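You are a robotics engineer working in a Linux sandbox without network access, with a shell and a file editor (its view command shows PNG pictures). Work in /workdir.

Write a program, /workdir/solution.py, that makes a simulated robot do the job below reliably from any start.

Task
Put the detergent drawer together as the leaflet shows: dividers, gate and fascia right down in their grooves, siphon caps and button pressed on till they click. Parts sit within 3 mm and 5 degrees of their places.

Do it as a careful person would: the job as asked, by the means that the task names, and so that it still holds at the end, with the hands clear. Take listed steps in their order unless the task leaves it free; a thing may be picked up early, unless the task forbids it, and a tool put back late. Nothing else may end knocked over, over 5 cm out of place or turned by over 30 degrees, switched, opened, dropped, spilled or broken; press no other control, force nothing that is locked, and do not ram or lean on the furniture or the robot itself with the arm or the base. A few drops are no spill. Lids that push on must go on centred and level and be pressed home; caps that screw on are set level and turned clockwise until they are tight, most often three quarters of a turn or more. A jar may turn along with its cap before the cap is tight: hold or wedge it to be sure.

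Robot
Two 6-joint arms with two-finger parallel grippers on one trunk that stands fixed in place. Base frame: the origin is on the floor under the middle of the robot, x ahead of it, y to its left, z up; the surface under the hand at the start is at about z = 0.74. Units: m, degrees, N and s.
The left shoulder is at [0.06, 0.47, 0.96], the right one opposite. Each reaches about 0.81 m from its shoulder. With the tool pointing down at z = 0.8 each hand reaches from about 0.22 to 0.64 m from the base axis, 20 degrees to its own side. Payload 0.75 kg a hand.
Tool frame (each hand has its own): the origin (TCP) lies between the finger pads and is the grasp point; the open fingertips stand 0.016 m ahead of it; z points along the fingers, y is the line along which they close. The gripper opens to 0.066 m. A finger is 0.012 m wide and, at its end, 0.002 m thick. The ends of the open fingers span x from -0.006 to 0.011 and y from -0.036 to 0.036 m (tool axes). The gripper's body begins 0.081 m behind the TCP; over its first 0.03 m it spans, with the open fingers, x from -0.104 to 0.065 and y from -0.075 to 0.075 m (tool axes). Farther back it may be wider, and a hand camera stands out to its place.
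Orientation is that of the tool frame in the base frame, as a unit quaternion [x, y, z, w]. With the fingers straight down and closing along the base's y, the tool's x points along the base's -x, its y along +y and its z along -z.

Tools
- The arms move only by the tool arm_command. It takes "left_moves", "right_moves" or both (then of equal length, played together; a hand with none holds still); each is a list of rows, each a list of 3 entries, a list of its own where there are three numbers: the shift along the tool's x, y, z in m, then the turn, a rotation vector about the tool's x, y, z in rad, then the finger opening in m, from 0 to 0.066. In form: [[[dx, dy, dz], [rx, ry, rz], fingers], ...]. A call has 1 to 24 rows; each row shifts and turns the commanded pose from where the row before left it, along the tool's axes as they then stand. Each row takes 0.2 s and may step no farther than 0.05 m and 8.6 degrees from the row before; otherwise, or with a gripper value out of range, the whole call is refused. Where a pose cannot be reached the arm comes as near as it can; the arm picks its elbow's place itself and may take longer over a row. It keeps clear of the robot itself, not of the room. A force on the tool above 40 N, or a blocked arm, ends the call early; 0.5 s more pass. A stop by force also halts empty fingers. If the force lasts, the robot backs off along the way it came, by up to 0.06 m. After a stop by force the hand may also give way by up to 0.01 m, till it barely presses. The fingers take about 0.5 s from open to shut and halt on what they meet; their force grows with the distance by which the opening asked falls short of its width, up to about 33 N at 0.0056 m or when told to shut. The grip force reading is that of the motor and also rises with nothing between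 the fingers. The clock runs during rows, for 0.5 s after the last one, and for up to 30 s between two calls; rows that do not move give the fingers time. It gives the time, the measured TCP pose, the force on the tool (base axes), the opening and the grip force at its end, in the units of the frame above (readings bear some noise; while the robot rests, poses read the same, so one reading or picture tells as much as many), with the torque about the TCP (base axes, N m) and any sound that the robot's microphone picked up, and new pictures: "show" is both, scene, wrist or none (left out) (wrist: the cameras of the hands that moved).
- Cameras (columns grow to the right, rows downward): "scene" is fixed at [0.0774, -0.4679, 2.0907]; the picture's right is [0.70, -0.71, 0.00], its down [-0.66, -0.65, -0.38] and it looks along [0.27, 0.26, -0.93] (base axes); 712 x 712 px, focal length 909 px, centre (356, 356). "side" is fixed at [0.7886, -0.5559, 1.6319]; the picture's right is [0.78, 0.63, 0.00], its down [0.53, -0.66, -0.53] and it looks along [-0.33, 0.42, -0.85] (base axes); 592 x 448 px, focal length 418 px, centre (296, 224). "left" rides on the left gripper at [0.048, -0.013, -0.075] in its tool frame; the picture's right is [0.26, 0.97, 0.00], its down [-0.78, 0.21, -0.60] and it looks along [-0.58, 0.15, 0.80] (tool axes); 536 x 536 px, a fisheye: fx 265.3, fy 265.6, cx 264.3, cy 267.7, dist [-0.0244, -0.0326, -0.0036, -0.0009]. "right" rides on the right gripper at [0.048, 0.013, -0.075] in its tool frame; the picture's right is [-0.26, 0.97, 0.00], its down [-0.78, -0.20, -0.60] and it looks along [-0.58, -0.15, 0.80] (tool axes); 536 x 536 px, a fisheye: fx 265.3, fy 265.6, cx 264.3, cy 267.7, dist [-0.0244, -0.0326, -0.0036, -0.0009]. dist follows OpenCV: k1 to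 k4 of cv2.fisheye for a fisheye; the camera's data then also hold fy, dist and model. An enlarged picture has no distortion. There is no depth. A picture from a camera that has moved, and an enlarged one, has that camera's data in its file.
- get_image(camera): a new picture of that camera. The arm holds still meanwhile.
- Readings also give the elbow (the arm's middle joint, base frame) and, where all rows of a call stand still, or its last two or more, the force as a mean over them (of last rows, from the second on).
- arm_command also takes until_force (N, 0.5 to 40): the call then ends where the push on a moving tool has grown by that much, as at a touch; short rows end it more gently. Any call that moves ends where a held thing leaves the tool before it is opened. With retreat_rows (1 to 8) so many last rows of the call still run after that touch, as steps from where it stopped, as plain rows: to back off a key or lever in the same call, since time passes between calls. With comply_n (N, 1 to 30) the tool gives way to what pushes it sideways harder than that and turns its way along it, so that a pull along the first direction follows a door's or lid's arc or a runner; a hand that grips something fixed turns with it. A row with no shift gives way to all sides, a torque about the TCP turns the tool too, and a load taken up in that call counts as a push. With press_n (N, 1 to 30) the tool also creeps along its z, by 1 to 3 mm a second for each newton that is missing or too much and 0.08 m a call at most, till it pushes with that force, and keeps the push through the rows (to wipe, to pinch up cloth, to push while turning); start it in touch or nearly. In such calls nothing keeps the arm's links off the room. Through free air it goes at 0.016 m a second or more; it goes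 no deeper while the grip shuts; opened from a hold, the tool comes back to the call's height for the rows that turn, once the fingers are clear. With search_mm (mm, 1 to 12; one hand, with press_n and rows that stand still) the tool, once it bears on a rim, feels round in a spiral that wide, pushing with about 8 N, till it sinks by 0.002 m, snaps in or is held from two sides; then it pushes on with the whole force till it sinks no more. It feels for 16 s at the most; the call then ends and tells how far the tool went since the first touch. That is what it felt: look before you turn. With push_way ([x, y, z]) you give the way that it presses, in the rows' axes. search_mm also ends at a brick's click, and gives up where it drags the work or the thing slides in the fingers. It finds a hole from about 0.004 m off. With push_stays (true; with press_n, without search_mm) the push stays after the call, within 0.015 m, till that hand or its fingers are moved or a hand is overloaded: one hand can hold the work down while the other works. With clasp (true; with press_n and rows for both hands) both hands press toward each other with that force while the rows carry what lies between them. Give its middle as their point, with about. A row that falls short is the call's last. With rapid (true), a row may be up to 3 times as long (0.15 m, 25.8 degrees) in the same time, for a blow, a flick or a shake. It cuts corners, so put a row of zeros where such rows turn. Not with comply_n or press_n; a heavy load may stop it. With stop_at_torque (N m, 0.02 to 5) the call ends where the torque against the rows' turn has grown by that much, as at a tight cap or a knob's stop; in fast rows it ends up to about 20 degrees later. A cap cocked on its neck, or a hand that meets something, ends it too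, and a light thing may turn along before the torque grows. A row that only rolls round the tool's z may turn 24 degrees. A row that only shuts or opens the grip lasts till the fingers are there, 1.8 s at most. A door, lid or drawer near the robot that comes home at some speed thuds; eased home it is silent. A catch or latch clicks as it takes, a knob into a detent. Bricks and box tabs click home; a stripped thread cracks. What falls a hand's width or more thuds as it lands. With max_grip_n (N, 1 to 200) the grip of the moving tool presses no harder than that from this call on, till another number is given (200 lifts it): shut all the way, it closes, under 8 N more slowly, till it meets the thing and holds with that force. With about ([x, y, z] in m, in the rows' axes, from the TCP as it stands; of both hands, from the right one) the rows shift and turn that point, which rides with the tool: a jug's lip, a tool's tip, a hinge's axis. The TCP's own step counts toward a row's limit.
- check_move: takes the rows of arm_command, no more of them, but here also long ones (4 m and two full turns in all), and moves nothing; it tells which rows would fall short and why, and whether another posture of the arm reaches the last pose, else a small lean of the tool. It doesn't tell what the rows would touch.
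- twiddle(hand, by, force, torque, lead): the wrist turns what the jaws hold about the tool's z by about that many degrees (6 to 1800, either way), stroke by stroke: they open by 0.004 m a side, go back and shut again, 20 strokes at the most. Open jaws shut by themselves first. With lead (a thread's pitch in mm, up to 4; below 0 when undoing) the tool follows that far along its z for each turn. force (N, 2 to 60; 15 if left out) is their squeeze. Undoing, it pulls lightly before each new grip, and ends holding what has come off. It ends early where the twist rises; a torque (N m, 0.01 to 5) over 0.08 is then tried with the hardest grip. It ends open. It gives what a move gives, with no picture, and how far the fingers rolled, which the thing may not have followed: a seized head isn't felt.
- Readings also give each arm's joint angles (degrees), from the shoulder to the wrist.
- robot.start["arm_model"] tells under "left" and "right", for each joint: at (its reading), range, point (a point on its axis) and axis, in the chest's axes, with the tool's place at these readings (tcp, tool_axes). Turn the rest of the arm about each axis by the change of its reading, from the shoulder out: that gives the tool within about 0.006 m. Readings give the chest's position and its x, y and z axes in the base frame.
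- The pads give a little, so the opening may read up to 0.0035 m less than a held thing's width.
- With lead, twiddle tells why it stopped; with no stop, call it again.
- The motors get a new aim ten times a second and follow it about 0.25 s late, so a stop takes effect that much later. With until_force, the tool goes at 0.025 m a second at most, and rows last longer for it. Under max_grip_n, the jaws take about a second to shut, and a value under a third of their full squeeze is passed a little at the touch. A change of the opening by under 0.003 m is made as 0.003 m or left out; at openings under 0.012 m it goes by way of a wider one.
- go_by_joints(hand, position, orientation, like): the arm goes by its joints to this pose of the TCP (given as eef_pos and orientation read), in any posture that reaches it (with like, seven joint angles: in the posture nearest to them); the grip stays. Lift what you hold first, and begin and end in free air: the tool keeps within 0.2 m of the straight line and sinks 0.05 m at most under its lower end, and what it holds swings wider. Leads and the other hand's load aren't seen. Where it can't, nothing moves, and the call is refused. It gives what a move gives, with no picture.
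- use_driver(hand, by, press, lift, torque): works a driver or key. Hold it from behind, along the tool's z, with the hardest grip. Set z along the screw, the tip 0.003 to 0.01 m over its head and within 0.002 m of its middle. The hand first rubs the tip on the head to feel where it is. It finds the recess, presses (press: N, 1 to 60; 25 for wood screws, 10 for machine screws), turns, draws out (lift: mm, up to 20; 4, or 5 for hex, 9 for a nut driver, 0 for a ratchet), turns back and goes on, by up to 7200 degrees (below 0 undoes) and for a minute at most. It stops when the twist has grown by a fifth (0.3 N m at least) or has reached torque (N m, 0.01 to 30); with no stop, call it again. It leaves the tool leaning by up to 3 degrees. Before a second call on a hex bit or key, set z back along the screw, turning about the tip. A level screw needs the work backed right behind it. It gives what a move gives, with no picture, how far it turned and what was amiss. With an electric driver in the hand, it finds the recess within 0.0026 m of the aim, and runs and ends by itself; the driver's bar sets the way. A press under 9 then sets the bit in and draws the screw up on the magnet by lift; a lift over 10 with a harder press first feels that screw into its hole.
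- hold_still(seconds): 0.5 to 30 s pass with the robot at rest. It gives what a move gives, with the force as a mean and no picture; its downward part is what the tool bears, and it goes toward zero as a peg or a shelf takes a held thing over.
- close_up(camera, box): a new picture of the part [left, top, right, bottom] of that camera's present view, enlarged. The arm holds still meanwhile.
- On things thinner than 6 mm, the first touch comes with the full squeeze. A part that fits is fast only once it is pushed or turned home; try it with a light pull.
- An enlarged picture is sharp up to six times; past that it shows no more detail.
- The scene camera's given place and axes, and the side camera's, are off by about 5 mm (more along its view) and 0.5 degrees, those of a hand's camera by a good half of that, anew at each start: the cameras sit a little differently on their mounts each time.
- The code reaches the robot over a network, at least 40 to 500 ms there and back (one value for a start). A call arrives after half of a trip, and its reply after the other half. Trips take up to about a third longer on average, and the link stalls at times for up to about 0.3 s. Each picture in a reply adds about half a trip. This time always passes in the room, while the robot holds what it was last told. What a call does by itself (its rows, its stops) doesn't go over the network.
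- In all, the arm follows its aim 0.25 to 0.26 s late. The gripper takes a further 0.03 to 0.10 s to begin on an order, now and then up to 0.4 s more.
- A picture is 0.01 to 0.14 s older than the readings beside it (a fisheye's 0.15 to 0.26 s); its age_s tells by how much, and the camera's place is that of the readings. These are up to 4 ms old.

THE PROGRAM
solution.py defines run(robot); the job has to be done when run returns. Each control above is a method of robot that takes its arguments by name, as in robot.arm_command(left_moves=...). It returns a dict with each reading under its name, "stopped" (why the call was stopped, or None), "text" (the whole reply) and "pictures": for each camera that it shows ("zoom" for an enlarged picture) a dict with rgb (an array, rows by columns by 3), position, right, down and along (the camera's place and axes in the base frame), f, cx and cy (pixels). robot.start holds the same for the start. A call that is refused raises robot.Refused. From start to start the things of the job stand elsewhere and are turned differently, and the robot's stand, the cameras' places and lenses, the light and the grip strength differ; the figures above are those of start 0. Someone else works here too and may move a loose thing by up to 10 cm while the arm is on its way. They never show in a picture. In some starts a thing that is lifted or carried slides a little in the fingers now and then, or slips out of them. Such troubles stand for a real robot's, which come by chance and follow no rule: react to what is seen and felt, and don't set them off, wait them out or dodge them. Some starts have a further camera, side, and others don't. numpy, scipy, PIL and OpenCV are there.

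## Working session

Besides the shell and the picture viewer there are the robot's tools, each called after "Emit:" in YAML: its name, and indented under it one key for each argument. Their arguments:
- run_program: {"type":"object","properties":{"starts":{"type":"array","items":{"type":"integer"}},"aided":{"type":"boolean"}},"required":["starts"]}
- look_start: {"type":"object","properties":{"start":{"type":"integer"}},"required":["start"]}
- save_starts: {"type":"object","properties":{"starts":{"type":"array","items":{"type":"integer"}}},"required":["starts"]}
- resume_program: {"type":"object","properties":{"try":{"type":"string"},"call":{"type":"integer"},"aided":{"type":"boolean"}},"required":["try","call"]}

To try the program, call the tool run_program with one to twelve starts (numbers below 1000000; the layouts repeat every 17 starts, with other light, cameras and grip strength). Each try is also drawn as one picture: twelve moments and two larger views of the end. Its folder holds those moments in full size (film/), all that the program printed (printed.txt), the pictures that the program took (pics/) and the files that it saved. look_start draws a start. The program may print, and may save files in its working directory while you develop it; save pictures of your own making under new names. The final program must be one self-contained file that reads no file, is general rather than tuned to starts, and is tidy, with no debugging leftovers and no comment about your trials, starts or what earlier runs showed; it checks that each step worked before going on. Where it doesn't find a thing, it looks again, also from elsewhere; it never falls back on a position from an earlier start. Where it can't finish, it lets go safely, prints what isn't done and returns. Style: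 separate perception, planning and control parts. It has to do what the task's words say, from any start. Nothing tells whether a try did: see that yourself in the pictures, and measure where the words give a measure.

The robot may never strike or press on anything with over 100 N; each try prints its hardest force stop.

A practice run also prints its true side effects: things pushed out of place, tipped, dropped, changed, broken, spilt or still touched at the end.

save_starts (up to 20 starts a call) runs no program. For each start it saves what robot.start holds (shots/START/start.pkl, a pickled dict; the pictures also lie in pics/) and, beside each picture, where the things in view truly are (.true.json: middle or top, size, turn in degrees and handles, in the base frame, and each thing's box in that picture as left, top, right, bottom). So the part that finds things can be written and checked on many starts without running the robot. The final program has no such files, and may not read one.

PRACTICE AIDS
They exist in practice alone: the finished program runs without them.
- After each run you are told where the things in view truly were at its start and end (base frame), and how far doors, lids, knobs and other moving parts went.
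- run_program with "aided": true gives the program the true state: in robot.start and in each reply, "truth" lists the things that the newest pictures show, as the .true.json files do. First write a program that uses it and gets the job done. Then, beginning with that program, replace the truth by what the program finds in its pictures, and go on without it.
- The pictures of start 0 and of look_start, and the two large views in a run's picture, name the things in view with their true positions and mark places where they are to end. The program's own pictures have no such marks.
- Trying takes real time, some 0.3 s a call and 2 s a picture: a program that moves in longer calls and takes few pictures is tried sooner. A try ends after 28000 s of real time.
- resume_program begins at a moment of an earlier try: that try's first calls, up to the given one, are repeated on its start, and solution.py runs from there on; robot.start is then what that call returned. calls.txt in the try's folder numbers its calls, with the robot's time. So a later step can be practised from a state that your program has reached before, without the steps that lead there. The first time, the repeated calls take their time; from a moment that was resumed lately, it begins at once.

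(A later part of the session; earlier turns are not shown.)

View /workdir/view/a.png

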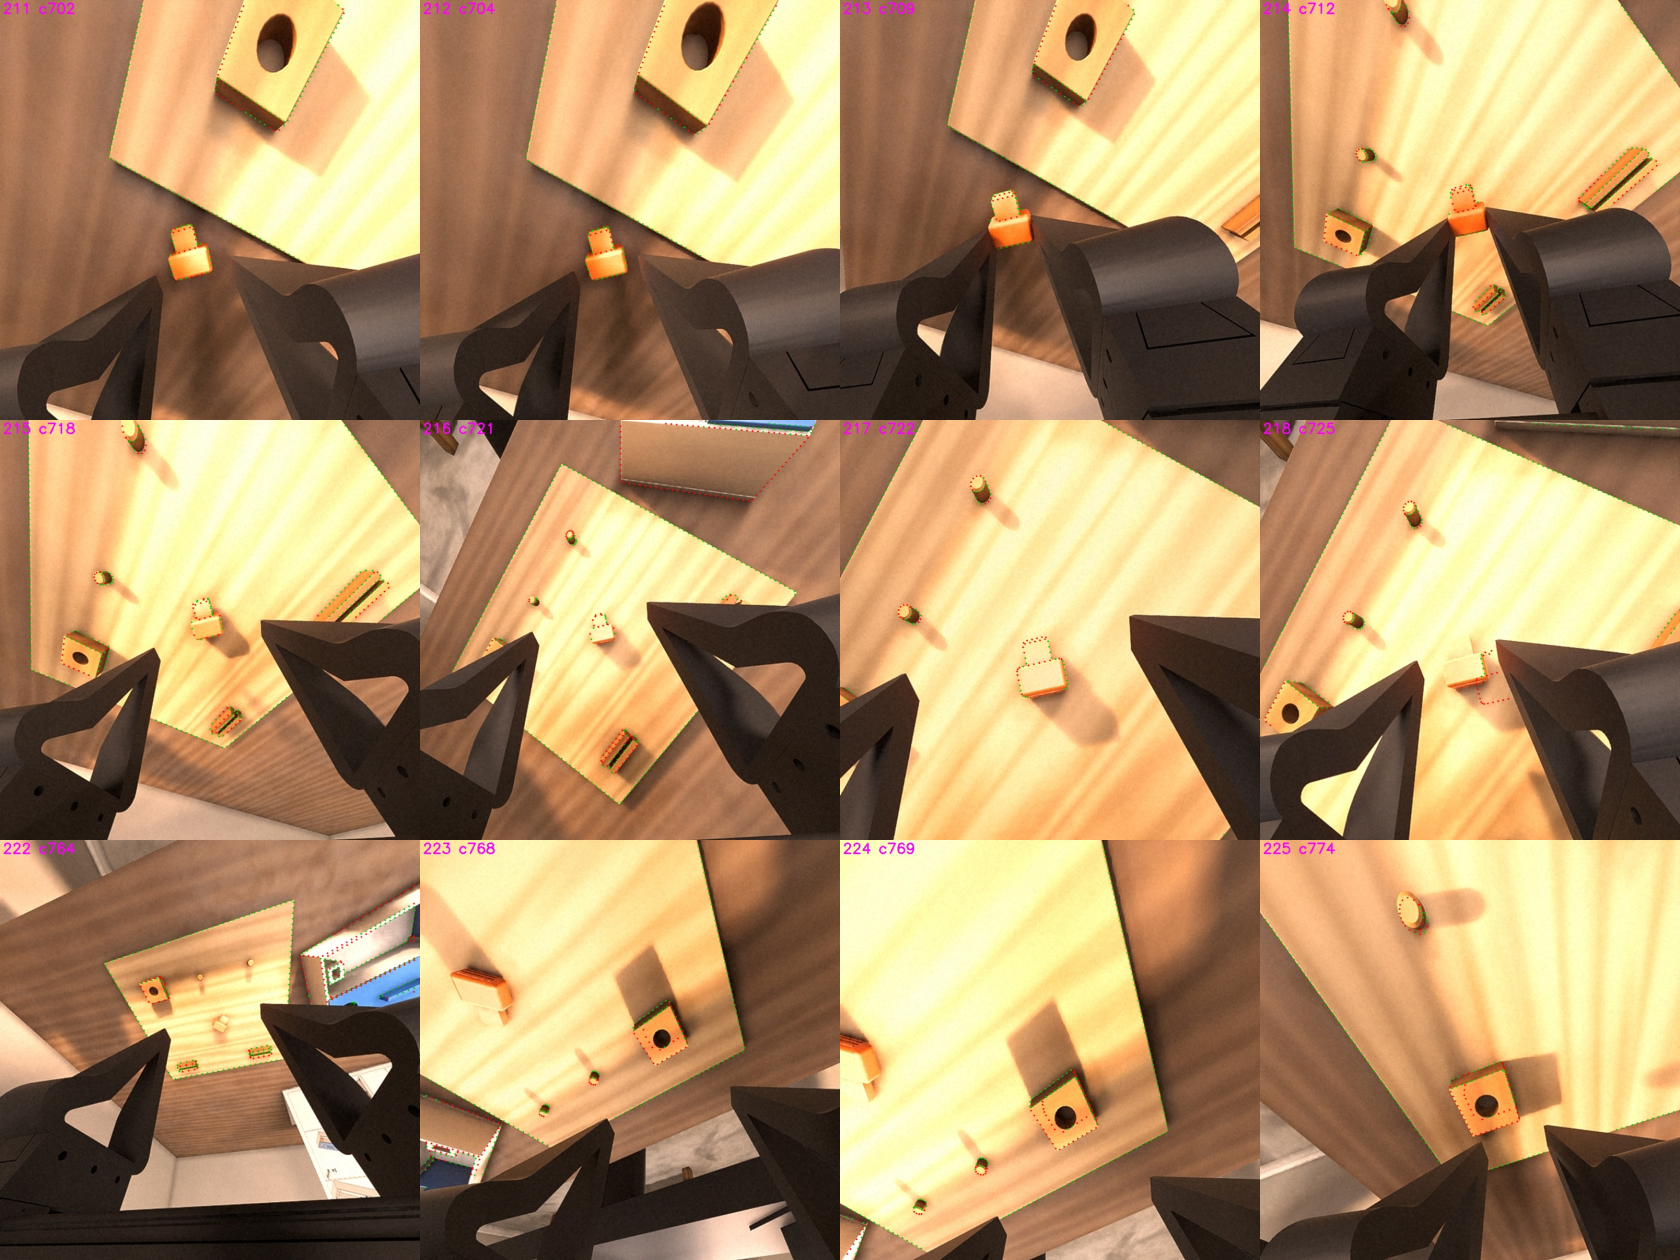

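```bash
cd /workdir; cat src/45_survey.py
```

```text
# ======================================================================================
# Perception: finding the things on the table
# ======================================================================================

class Thing(Body):
    """One of the things of the job, and where it is believed to be."""

    def __init__(self, name, T):
        self.name, self.kind = name, KINDS[name]
        super().__init__(self.kind.solids, Frame(T))
        self.seated, self.may_seat, self.astray, self.certainty, self.score = False, True, False, 0.0, 0.0
        self.grip = self.as_gripped = None

    @property
    def held(self):
        return self.grip is not None

    def between_pads(self, T):
        """A pose in the tool's frame, made square and centred as the shut pads make it."""
        T = turned(T, exp_rot(np.cross(T[:3, :3] @ self.grip[:3, 1], Y)), PADS)
        return shifted(T, -Y * apply(T @ self.grip, PADS)[1])

    def pose(self):
        return self.frame.world()

    def middle(self):
        return apply(self.pose(), self.kind.centre)

    def corners(self):
        return apply(self.pose(), self.kind.corners)

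    def attach(self, parent, T):
        self.frame.parent, self.frame.T = parent, T.copy()

    def loosen(self, shift, tilt, lift, turn):
        """Lets fits move it about its middle: mm sideways, degrees of tilt, mm up, degrees round z."""
        self.loosen_about(pose(self.middle()), (shift, shift, lift, tilt, tilt, turn))

    def loosen_about(self, pivot, spread):
        """Lets fits move it, by so many mm and degrees, along and about the axes of a pose."""
        self.frame.expect(np.ones(6))
        R, arm = pivot[:3, :3].T @ self.pose()[:3, :3], apply(inverse(self.pose()), pivot[:3, 3])
        at_pivot = np.block([[R, R @ np.cross(np.eye(3), arm).T], [np.zeros((3, 3)), R]])
        self.frame.information = at_pivot.T @ np.diag((np.array(spread) * MM_DEG) ** -2.0) @ at_pivot

    def lies(self):
        return self.frame.parent is None and abs(self.pose()[2, 2]) < 0.8

    def sprawls(self):
        """Whether it is a wide part that lies or has fallen on the drawer, and so may rest on other things."""
        lies_flat = self.lies() and self.kind.radius > 0.03 or self.name == "cover"
        return self.frame.parent is None and (lies_flat or self.astray)

    def lay_on(self, things, eye):
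        """Raises a sprawling part, toward the eye, out of these things' floors; lays it flat if it nearly is so."""
        if self.sprawls():
            T = self.pose()
            floors = [Body(thing.solids[:1], thing.frame) for thing in things if thing.name in FURNITURE[:3]]
            flat = turned(T, level(T), self.middle())
            flat = shifted(flat, Z * sunk(self.kind, flat, floors))
            rest = flat if close_to(T, flat, 0.005, 4) else shifted(T, Z * max(sunk(self.kind, T, floors), 0))
            self.frame.T = in_sight_line(rest, self.kind, self.middle(), eye)

    def weigh_reversal(self, evidence, reversal):
        """Adds evidence for the way round that it is believed to be; reverses it if that is now the less likely."""
        self.certainty += evidence
        if self.certainty < 0:
            self.frame.T, self.certainty = self.frame.T @ reversal, -self.certainty
            if self.held:
                self.grip, self.as_gripped, self.may_seat = reversal @ self.grip, self.as_gripped @ reversal, False
            self.square_up()

    def square_up(self):
        """A round thing that lies is rolled, in the mind only, till its y is level."""
        if self.kind.turns > 4 and self.lies():
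            self.frame.T = self.frame.T @ pose(rotation=rot(Z, heading(self.pose()[2, :2])))


def slabs(things):
    """The boards among these things, without the holders on them."""
    return [Body(thing.solids[:1], thing.frame) for thing in things if thing.kind.tone == "wood"]


def bearers(things):
    """Those of these things on which a part may come to lie."""
    return [thing for thing in things if not thing.held and thing.name != "leaflet"]


def ground(supports, points):
    """Height of the table, or of these bodies on it, under each point."""
    eye = np.r_[points[:, :2].mean(0), 100.0]
    rays = unit(points - eye)
    return np.maximum(eye[2] + cast(supports, eye, rays)[0] * rays[:, 2], TABLE)


def sunk(kind, T, supports):
    """How far a thing at this pose must rise to be clear of the table and the supports."""
    points = apply(T, kind.skin)
    return (ground(supports, points) - points[:, 2]).max()


def in_sight_line(T, kind, point, eye):
    """T moved on the level till the eye sees the thing's middle where it sees the point."""
    middle = apply(T, kind.centre)
    return shifted(T, eye + (point - eye) * (middle - eye)[2] / (point - eye)[2] - middle)


def come_to_rest(kind, T, supports, bias=0.0):
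    """T set down on the table and the supports; it tips if its middle, moved by a bias, is over an edge of theirs.

    A plate that stands tips only along its length.
    """
    points, middle = apply(T, kind.skin), apply(T, kind.centre) + bias
    floor = ground(supports, points)
    if np.ptp(floor) > MM:
        planes = ConvexHull(np.c_[points[:, :2] - middle[:2], floor - points[:, 2]], qhull_options="QJ").equations
        planes = planes[(planes[:, 2] > 0.6) & (np.abs(planes[:, :2] @ T[:2, :3] @ kind.thin) < 0.08)]
        if len(planes):
            normal = planes[np.argmin(-planes[:, 3] / planes[:, 2]), :3]
            T = turned(T, exp_rot(np.cross(Z, normal)), middle)
    return shifted(T, Z * sunk(kind, T, supports))


def let_down(kind, T, supports, eye):
    """T slid along the line of sight to the lowest place at which it is about clear of the supports."""
    sight, core = apply(T, kind.centre) - eye, kind.centre + 0.95 * (kind.skin - kind.centre)
    for rise in np.arange(-0.036, 0.04, 0.002):
        P = shifted(T, sight * rise / sight[2])
        points = apply(P, core)
        if np.percentile(ground(supports, points) - points[:, 2], 99.5) < 0.002:
            break
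    return P


class Chart:
    """A view laid flat on the table, with a map of where it shows each tone."""

    LOW, HIGH, CELL = np.array([0.1, -0.75]), np.array([0.95, 0.65]), 0.001
    WOOD = np.float32([1, 0.83, 0.64])

    def __init__(self, view):
        self.view, self.eye = view, view.frame.world()[:3, 3]
        x, y = np.meshgrid(*(np.arange(a, b, self.CELL) for a, b in zip(self.LOW, self.HIGH)), copy=False)
        pixels, self.seen = np.empty(x.shape + (2,), np.float32), np.empty(x.shape, bool)
        for row in range(len(x)):
            points = np.c_[x[row], y[row], np.full_like(x[row], TABLE + BOARD)]
            pixels[row] = view.project(points)
            self.seen[row] = view.contains(pixels[row]) & (apply(inverse(view.frame.world()), points)[:, 2] > 0.02)
        r, g, b = np.moveaxis(self._balanced(view.sample(pixels) + 6, self.seen & (x > 0.3)), -1, 0)
        warm = self.seen & (b < 0.8 * r) & (g < 0.95 * r) & (b > 0.4 * r)
        wood = self.WOOD[2]
        blue, green = ramp(b / r, 1.2, 1.45), ramp(g / np.maximum(r, b), 1.06, 1.2)
        pale = ramp(b / r / wood, 1.1, 1.25) * (1 - blue) * (1 - green)
        table = self._table(warm & (pale < 0.5), x, y)
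        light = np.log(g / np.median(g[table]))
        self.light = light
        maps = {"blue": blue, "green": green, "orange": ramp(r / g, 1.35, 1.65) * ramp(r / b * wood, 1.7, 2.1),
                "white": pale * ramp(light, -0.6, 0.1), "grey": pale * (1 - ramp(light, 0.5, 0.8)),
                "yellow": ramp(g / b * wood, 1.4, 1.7) * ramp(g / r, 0.7, 0.75)}
        for tone, values in maps.items():
            values *= table if tone in ("white", "grey") else self.seen
        self.maps = {**maps, "any": np.maximum(maps["white"], maps["blue"])}

    def _balanced(self, colours, region):
        """Takes out the camera's colour cast, by the table's colour."""
        shares = colours[region][::20] / colours[region][::20, :1]
        shares = shares[(shares[:, 1] < 1) & (shares[:, 2] < 0.93 * shares[:, 1])]
        return colours * (np.clip(self.WOOD / np.median(shares, 0), 0.78, 1.25) if len(shares) else 1)

    def _table(self, wooden, x, y):
        """The cells of the table top; notes the line x = edge[0] + edge[1] * y of its near edge."""
        wooden = cv2.morphologyEx(wooden.astype(np.uint8), cv2.MORPH_OPEN, np.ones((15, 15), np.uint8))
        outlines = cv2.findContours(wooden, cv2.RETR_EXTERNAL, cv2.CHAIN_APPROX_SIMPLE)[0]
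        self.edge = np.array([self.LOW[0], 0.0])
        if not outlines:
            return self.seen
        outline = max(outlines, key=cv2.contourArea)
        table = cv2.drawContours(np.zeros(wooden.shape, np.uint8), [outline], 0, 1, -1)
        rows = np.flatnonzero(table.any(1))[::10]
        line = stats.siegelslopes(x[rows, table[rows].argmax(1)], y[rows, 0])
        if abs(line.slope) < 0.1:
            self.edge = np.array([line.intercept, line.slope])
        cv2.fillConvexPoly(table, cv2.convexHull(outline), 1)
        return (table > 0) & self.seen & (x > self.edge[0] + self.edge[1] * y + 0.004)

    def cells(self, points):
        """Where points show on the chart, as column and row."""
        share = (TABLE + BOARD - self.eye[2]) / np.minimum(points[:, 2:] - self.eye[2], -0.02)
        return (self.eye[:2] + share * (points[:, :2] - self.eye[:2]) - self.LOW) / self.CELL

    def point(self, cell, height):
        flat = np.r_[self.LOW + np.asarray(cell) * self.CELL, TABLE + BOARD]
        return self.eye + (flat - self.eye) * (height - self.eye[2]) / (flat[2] - self.eye[2])

    def strike_out(self, body, margin=4, tones=None):
        corners = apply(body.frame.world(), np.concatenate([solid.corners for solid in body.solids]))
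        hull = cv2.convexHull(np.round(self.cells(corners)).astype(np.int32))
        for values in map(self.maps.get, tones or self.maps):
            cv2.fillConvexPoly(values, hull, 0.0)
            cv2.polylines(values, [hull], True, 0.0, 2 * margin)

    def blobs(self, tone, least, count=4):
        """The cells of the largest patches of a tone."""
        mask = cv2.morphologyEx((self.maps[tone] > 0.5).astype(np.uint8), cv2.MORPH_CLOSE, np.ones((5, 5), np.uint8))
        _, labels, sizes, _ = cv2.connectedComponentsWithStats(mask)
        order = 1 + np.argsort(-sizes[1:, cv2.CC_STAT_AREA])[:count]
        return [np.argwhere(labels == k)[:, ::-1] for k in order if sizes[k, cv2.CC_STAT_AREA] >= least]

    def cloth(self):
        """A body that surely holds the yellow cloth, if there is one."""
        for cells in self.blobs("yellow", 8000, 1):
            outline = cv2.approxPolyDP(cv2.convexHull(cells.astype(np.int32)), 4, True)[:, 0]
            rim = [self.point(cell, TABLE + 0.015) for cell in outline]
            middle = np.mean(rim, 0)
            corners = [p + Z * h for p in rim for h in (-0.015, 0.02)] + [(p + middle) / 2 + Z * 0.07 for p in rim]
            return Body([Solid(np.array(corners) / MM, "other")], Frame(np.eye(4)))

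    def board_guesses(self, kind, count):
        """Flat poses at which the board's outline runs along a step up in brightness."""
        step = 3
        light = cv2.resize(self.light, None, fx=1 / step, fy=1 / step, interpolation=cv2.INTER_AREA)
        side = int(norm(light.shape))
        a, b = np.round(kind.corners.max(0)[:2] / self.CELL / step).astype(int)
        found = []
        for yaw in np.arange(0, 180, 1.5):
            warp = cv2.getRotationMatrix2D((light.shape[1] / 2, light.shape[0] / 2), yaw, 1)
            warp[:, 2] += (side - np.array(light.shape[::-1])) / 2
            upright = cv2.warpAffine(light, warp, (side, side))
            quality = 0
            for axis, half, length in ((1, a, (1, 2 * b)), (0, b, (2 * a, 1))):
                rise = np.roll(upright, -1, axis) - np.roll(upright, 1, axis)
                for sense in (1, -1):
                    border = cv2.blur(np.clip(sense * rise / 0.25, -0.3, 1), length)
                    quality = quality + np.roll(border, sense * half, axis)
            for _ in range(2):
                _, best, _, at = cv2.minMaxLoc(quality)
                cv2.circle(quality, at, int(a), 0.0, -1)
                cell = cv2.invertAffineTransform(warp) @ np.r_[at, 1] * step + (step - 1) / 2
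                found.append((best / 4, flat_pose(*self.point(cell, TABLE + BOARD)[:2], TABLE, yaw)))
        return self._distinct(kind, sorted(found, key=lambda guess: -guess[0]), count)

    def leaflet_guesses(self):
        """Poses that put the leaflet's foot on a side of the largest white patch."""
        found = []
        for cells in self.blobs("white", 20000, 1):
            hull = cv2.approxPolyDP(cv2.convexHull(cells.astype(np.int32)), 6, True)[:, 0]
            hull = np.array([self.point(cell, TABLE) for cell in hull])
            for a, b in zip(hull, np.roll(hull, -1, 0)):
                inward = unit(np.cross(Z, b - a))
                inward *= np.sign(inward @ (hull.mean(0) - a))
                if norm(b - a) > 0.15 and inward[0] > 0.5:
                    for foot in (a + 0.21 * unit(b - a), b - 0.21 * unit(b - a)):
                        found.append(pose(foot + 0.096 * inward, np.c_[np.cross(inward, Z), inward, Z]))
        return found

    def guesses(self, kind, boards, count):
        """Resting poses whose outline best matches the map of the thing's tone."""
        step = 1 if kind.radius < 0.05 else 2
        values = cv2.resize(self.maps[kind.tone], None, fx=1 / step, fy=1 / step, interpolation=cv2.INTER_AREA)
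        half = int(1.25 * kind.radius / self.CELL / step) + 6
        values = cv2.copyMakeBorder(values, 2 * half, 2 * half, 2 * half, 2 * half, cv2.BORDER_CONSTANT)
        found = []
        for cells in self.blobs(kind.tone, 1500 * kind.radius):
            low, high = cells.min(0) // step, cells.max(0) // step + 1
            window = values[low[1] + half:high[1] + 3 * half, low[0] + half:high[0] + 3 * half]
            spot = self.point(cells.mean(0), TABLE + BOARD)
            floor = ground(boards, spot[None])[0]
            for rest in kind.rests:
                span = 360 / (kind.turns if rest[2, 2] > 0.5 else 1)
                for yaw in np.arange(0, span, min(0.25 / kind.radius, 10)):
                    T = kind.resting(rot(Z, yaw) @ rest, *spot[:2], floor)
                    middle = apply(T, kind.centre)
                    template = self._template(kind, T, self.cells(middle[None])[0], step, half)
                    _, best, _, at = cv2.minMaxLoc(cv2.matchTemplate(window, template, cv2.TM_CCORR))
                    there = self.point((low + at) * step + (step - 1) / 2, middle[2])
                    found.append((best, shifted(T, there - middle)))
        return self._distinct(kind, sorted(found, key=lambda guess: -guess[0]), count)

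    def _laid_flat(self, points, along):
        """The cells at which points on edges show, and which of eight ways across the edge each one is."""
< truncated lines 281-306 >
...edges([thing for thing in known if not thing.held], middle, half, step) - 0.15
        lengthwise, found = rot(Z, -heading(kind.long)), []
        for sector, pitch, roll in itertools.product(range(0, 180, 30), (0, -12, 12), range(0, 360, 15)):
            R = rot(Z, sector) @ rot(Y, pitch) @ rot(X, roll) @ lengthwise
            T = pose(spot - R @ kind.centre, R)
            edges = Edges(self.view, Thing(name, T), (), 0.007 * self.view.f / norm(spot - self.eye), 4)
            for yaw in np.arange(-13.5, 15, 3) if len(edges.points) else ():
                P = turned(T, rot(Z, yaw), spot)
                cells, ways = self._laid_flat(apply(P, edges.points), edges.along @ P[:3, :3].T)
                corners = np.clip(np.round((cells - middle) / step).astype(int) + half - span, 0, 2 * (half - span))
                total = sum(weight * maps[way, y:y + 2 * span + 1, x:x + 2 * span + 1]
                            for (x, y), way, weight in zip(corners, ways, np.float32(edges.weight)))
                _, best, _, at = cv2.minMaxLoc(total)
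                found.append((best, shifted(P, self.point(middle + (np.array(at) - span) * step, spot[2]) - spot)))
        found.sort(key=lambda guess: -guess[0])
        note("strays", name, np.array([q for q, _ in found[:200:20]]))  #DEV
        return self._distinct(kind, found, count)

    def _template(self, kind, T, centre, step, half):
        """Rewards the tone within the thing's outline, most on its top, and none of it around."""
        whole, top = np.zeros((2, 2 * half + 1, 2 * half + 1), np.uint8)
        summit = apply(T, kind.corners)[:, 2].max()
        for solid in kind.solids:
            corners = apply(T, solid.corners)
            for mask, points in ((whole, corners), (top, corners[corners[:, 2] > summit - 0.013])):
                if len(points):
                    cells = (self.cells(points) - centre) / step + half
                    cv2.fillConvexPoly(mask, cv2.convexHull(np.round(cells * 8).astype(np.int32)), 1, shift=3)
        around = cv2.dilate(whole, np.ones((7, 7), np.uint8)) - whole
        return sum(weight * mask / max(mask.sum(), 1)
                   for weight, mask in ((0.5, whole), (0.5, top), (-1.0, around))).astype(np.float32)

    @staticmethod
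    def _distinct(kind, ranked, count):
        kept = []
        for quality, T in ranked:
            if len(kept) == count or quality < max(0.12, 0.6 * ranked[0][0]):
                break
            if all(gap(T, other)[1] > 25 or gap(T, other)[0] > 0.6 * kind.radius for other in kept):
                kept.append(T)
        return kept


def orange_patch(view, button, others):
    """Rays on a grid round the button, which of them show orange, and which are believed to meet the button.

    Under glare the patch is only a little redder than a board.
    """
    eye, spots = view.frame.world()[:3, 3], np.linspace(-1.7, 1.7, 45) * button.kind.radius
    grid = np.array(box(spots, spots, (0,)))[:, :2] * view.f / norm(button.middle() - eye)
    pixels = view.project(button.middle()) + grid
    pixels = pixels[view.contains(pixels)]
    if not len(pixels):
        return np.empty((0, 3)), np.empty(0, bool), np.empty(0, bool)
    rays = view.rays(pixels)
    _, tones, _, owner, _ = cast([button, *others, *view.blockers], eye, rays)
    colours, orange = view.sample(pixels), np.full(len(pixels), TONE["orange"])
    redness, on_board = colours[:, 0] / (colours[:, 1] + 1), tones == TONE["wood"]
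    redder = redness > 1.045 * (np.median(redness[on_board]) if on_board.sum() > 50 else 1)
    return rays, redder & (tone_match(orange, colours) > 0.4), owner == 0


def likeness(view, button, others):
    """How well the button's outline matches the orange patch: shared area over joint area."""
    _, patch, outline = orange_patch(view, button, others)
    return (patch & outline).sum() / max((patch | outline).sum(), 1)


def on_patch(view, button, guesses, others):
    """The guesses, slid so that the button's outline is centred on the orange patch; those that this moves."""
    moved = []
    for T in guesses:
        button.frame.T = T
        rays, patch, outline = orange_patch(view, button, others)
        if min(patch.sum(), outline.sum()) > 20:
            drop = button.middle()[2] - view.frame.world()[2, 3]
            seen, believed = (ray * drop / min(ray[2], -0.1) for ray in (rays[patch].mean(0), rays[outline].mean(0)))
            moved += [shifted(T, seen - believed)] * bool(norm(seen - believed) > 0.0015)
    return moved


def best_fit(view, thing, guesses, others, reach=0.006, riders=()):
    """Tries the thing at each guess and leaves it at the best; tells that one's score."""
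    best, bodies = (-np.inf, 0.0, thing.frame.T), [thing, *riders]
    for T in guesses + (on_patch(view, thing, guesses, others) if thing.name == "button" else []):
        thing.frame.T = T
        if thing.name in FURNITURE:
            thing.loosen(15, 0.05, 0.05, 5)
        else:
            thing.loosen(*((8, 6, 2, 8) if thing.sprawls() else (8, 3, 1, 8)))
        outcome = fit([view], bodies, [thing.frame], others, max(reach, 0.006 * thing.sprawls()))
        merit = sum(map(outcome.merit, bodies))
        if thing.name == "button":
            merit += 40 * likeness(view, thing, others) - 3 * wobbles(thing, others)
        elif wobbles(thing, others):
            merit -= 0.25 * outcome.amount(thing)
        if merit > best[0] + 0.5:
            best = (merit, outcome.score(thing), thing.frame.T)
    thing.frame.T = best[2]
    return best[1]


def holders(name, things):
    """The poses in which the boards can keep such a part standing."""
    board, places = HOLDERS.get(name, (None, ()))
    return [thing.pose() @ flat_pose(x * MM, y * MM, z * MM, yaw)
            for thing in things if thing.name == board for x, y, z, yaw in places]


def wobbles(thing, others):
    """Whether a part that cannot stand by itself does so outside the holders."""
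    apart = [norm((T - thing.pose())[:2, 3]) for T in holders(thing.name, others)]
    return thing.name in ("button", "short divider", "gate") and not thing.lies() and min(apart, default=1) > 0.015


def rivals(thing, others, eye):
    """Poses of a loose part that look much like its present one: level or tipped, end for end, rolled over."""
    kind, T, middle = thing.kind, thing.pose(), thing.middle()
    pivot = middle if thing.lies() else apply(T, kind.top)
    poses = [T] if thing.certainty > 0.01 and not thing.sprawls() else [T, turned(T, rot(Z, 180), pivot)]
    supports = [] if thing.astray else [slabs(others)]
    if thing.name == "button":
        poses += [turned(T, rot(Z, 180), apply(T, kind.top - 0.007 * Z))]
        poses += [turned(T, rot(Z, yaw) @ rest @ T[:3, :3].T, middle)
                  for rest in kind.rests for yaw in range(0, 360, 24)]
    if thing.sprawls():
        poses += [turned(P, rot(P[:3, 2], 180), middle) for P in poses]
        supports.insert(0, [other for other in bearers(others) if other is not thing])
    found = [T @ flip for flip in kind.flips[1:] if thing.sprawls() and np.abs(T[2, :3]).max() < 0.995]
    for under, P, bias in itertools.product(supports, poses, 0.3 * kind.radius * np.array([0 * X, X, -X, Y, -Y])):
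        at_rest = come_to_rest(kind, turned(P, level(P), middle), under, bias)
        P = in_sight_line(at_rest, kind, apply(P, kind.centre), eye)
        found += [P] * (not any(close_to(P @ twin, other, 0.007, 8) for other in found for twin in kind.twins))
    return found


def reconsider(view, thing, guesses, others):
    """Moves a loose part to a guess that fits better; a button that glare washes out, only if it fits much better."""
    before = thing.pose()
    score, T = best_fit(view, thing, [before] + guesses, others, 0.003), thing.pose()
    if thing.name == "button" and score < 0.42 and best_fit(view, thing, [before], others, 0.003) < 0.7 * score:
        thing.frame.T = T


def evenness(view, T, height):
    """The darkest of a cap's end face as a share of its brightest; None if the view hides it."""
    scale = view.f / norm(apply(T, Z * height * MM) - view.frame.world()[:3, 3])
    shifts = np.array(box(*[np.linspace(-1.5, 1.5, 13)] * 2, (0,)))[:, None, :2] * MM * scale
    face = np.array(lathe([(radius, height) for radius in (1.5, 3, 4, 4.6, 5.2, 5.8)])) * MM
    pixels = view.project(apply(T, face)) + shifts
    colours = view.sample(pixels)
    green = tone_match(np.full(len(colours), TONE["green"]), colours[:, -24:]).mean(1) > 0.75
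    green &= view.contains(pixels).all(1)
    dark, bright = np.percentile(colours[..., 1] + 1, (8, 92), axis=1)
    return (dark / bright)[green].max() if green.sum() > 20 else None


def tell_ends(view, cap, outcome):
    """Weighs which end of a loose cap is the open one, if the view shows the face of either."""
    T, eye = cap.pose(), view.frame.world()[:3, 3]
    holed, whole = (0.58, 0.82) if cap.lies() else (0.25, 0.55)
    evidence = 0.0
    for height, outward in ((0, -1), (40, 1)):
        sight = eye - apply(T, Z * height * MM)
        facing = outward * unit(sight) @ T[:3, 2]
        weight = ramp(facing, 0.3, 0.5) * ramp(facing * view.f / norm(sight) * MM, 0, 2) ** 2
        outlined = outcome.score(cap, lambda edges: edges.outline * (np.abs(edges.points[:, 2] - height * MM) < 0.002)
                                 * (norm(edges.points[:, :2], axis=1) > 0.006))
        ratio = evenness(view, T, height) if weight > 0.5 * cap.certainty and outlined > 0.3 else None
        if ratio is not None:
            evidence += outward * (2 * ramp(ratio, holed, whole) - 1) * weight
            note("cap end", height, round(ratio, 2), round(facing, 2), round(outlined, 2), round(weight, 2), round(cap.certainty + evidence, 2))  #DEV
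    cap.weigh_reversal(evidence, END_FOR_END)


def tell_faces(view, fascia, others):
    """Weighs which face of an upright fascia is its front; from above only the channels on its back show that."""
    T, outcomes = fascia.frame.T, []
    for P in (T, T @ BACK_TO_FRONT):
        fascia.frame.T = P
        fascia.loosen(1, 1, 1, 1)
        outcome = fit([view], [fascia], [fascia.frame], others, 0.002, 0.0008)
        outcomes.append((outcome.merit(fascia), outcome.amount(fascia), outcome.score(fascia)))
    fascia.frame.T = T
    merits, amounts, scores = np.transpose(outcomes)
    if scores.max() > 0.35:
        evidence = (merits[0] - merits[1]) / (amounts.mean() + 30)
        note("faces", scores, round(evidence, 2), round(fascia.certainty, 2))  #DEV
        fascia.weigh_reversal(min(evidence, 0.25 - fascia.certainty), BACK_TO_FRONT)


def own_score(view, thing, known):
    """A thing's score without those of its edges that the known things would show anyway."""
    theirs = cKDTree(np.vstack([edges.pixels for edges in lay_out([view], known, (), 2, 0)]))
    near = 0.002 * view.f / norm(thing.middle() - view.frame.world()[:3, 3])
    outcome = Fit(lay_out([view], [thing], known, 7, 0.001), [thing.frame], np.eye(6))
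    return outcome.score(thing, lambda edges: theirs.query(edges.pixels)[0] > near)


def likeliest(name, view, guesses, known, astray=False):
    """The thing at the best of these guesses, or at a pose that looks much like that one and fits better."""
    thing = Thing(name, np.eye(4))
    thing.astray = astray
    if guesses:
        best_fit(view, thing, guesses, known, 0.012 if name in FURNITURE else 0.005)
        T, board = thing.pose(), thing.kind.tone == "wood"
        turns = (0, 90, 180, 270) if board else (0,) if name == "leaflet" else (0, 180)
        twins = [turned(T, rot(Z, turn), thing.middle()) for turn in turns]
        if name not in FURNITURE:
            twins = [T] + rivals(thing, known, view.frame.world()[:3, 3])
        thing.score = best_fit(view, thing, twins, known, 0.012 if board else 0.004)
        thing.lay_on(known, view.frame.world()[:3, 3])
    note("find", name, round(thing.score, 2), thing.middle(), thing.pose()[2, :3])  #DEV
    return thing


def find(name, view, chart, known, before):
    """The thing of that name which the view shows beside the known ones, or None; it may be where it was before."""
    kind, boards = KINDS[name], slabs(known)
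    if name == "leaflet":
        guesses = chart.leaflet_guesses()
    elif kind.tone == "wood":
        guesses = chart.board_guesses(kind, 3)
    elif name == "drawer":
        guesses = [shifted(T, Z * (TABLE - T[2, 3])) for T in chart.guesses(kind, boards, 4)]
    else:
        guesses = [come_to_rest(kind, T, boards) for T in chart.guesses(kind, boards, 4)]
    if name != "button":
        guesses += holders(name, known)
    guesses += [thing.pose() for thing in before if thing.name == name and name in FURNITURE]
    guesses = [T for T in guesses if all(norm(apply(T, kind.centre) - t.middle()) > 0.3 * kind.radius
                                         for t in known if t.kind.tone != "wood" or kind.tone == "wood")]
    thing = likeliest(name, view, guesses, known)
    if name not in FURNITURE and kind.radius > 0.06 and thing.score < 0.45:
        strays = [let_down(kind, T @ flip, bearers(known), chart.eye)
                  for T in chart.stray_guesses(name, known, 5) for flip in kind.flips]
        stray = likeliest(name, view, strays, known, astray=True)
        note("own", round(own_score(view, thing, known), 2), round(own_score(view, stray, known), 2))  #DEV
        thing = stray if own_score(view, stray, known) > max(own_score(view, thing, known), 0.33) else thing
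    return thing if thing.score > (0.1 if name in FURNITURE[1:] else 0.27) else None


def find_all(names, view, chart, known, before=()):
    """Adds what it finds to the known things; of rivals for a place the clearer one gets it, or the one that had it."""
    def claim(thing):
        had_it = any(t.name == thing.name and norm(t.middle() - thing.middle()) < 0.012 for t in before)
        return thing.score + 0.25 * had_it

    for _, group in itertools.groupby(names, lambda name: KINDS[name].tone):
        wanted = list(group)
        while wanted:
            found = [find(name, view, chart, known, before) for name in dict.fromkeys(wanted)]
            wanted = [name for name in wanted if any(thing and thing.name == name for thing in found)]
            fresh = []
            for thing in sorted(filter(None, found), key=claim, reverse=True):
                if all(norm(thing.middle() - t.middle()) > thing.kind.radius + t.kind.radius for t in fresh):
                    fresh.append(thing)
                    wanted.remove(thing.name)
                    if thing.kind.tone != "wood":
                        chart.strike_out(thing, 15 if thing.name == "leaflet" else 4)
            known += fresh


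def level(T):
    """The smallest turn that makes one of T's axes upright."""
    axis = T[:3, np.argmax(np.abs(T[2, :3]))]
    across = np.cross(axis * np.sign(axis[2]), Z)
    return exp_rot(unit(across) * np.arcsin(min(norm(across), 1.0)))
```

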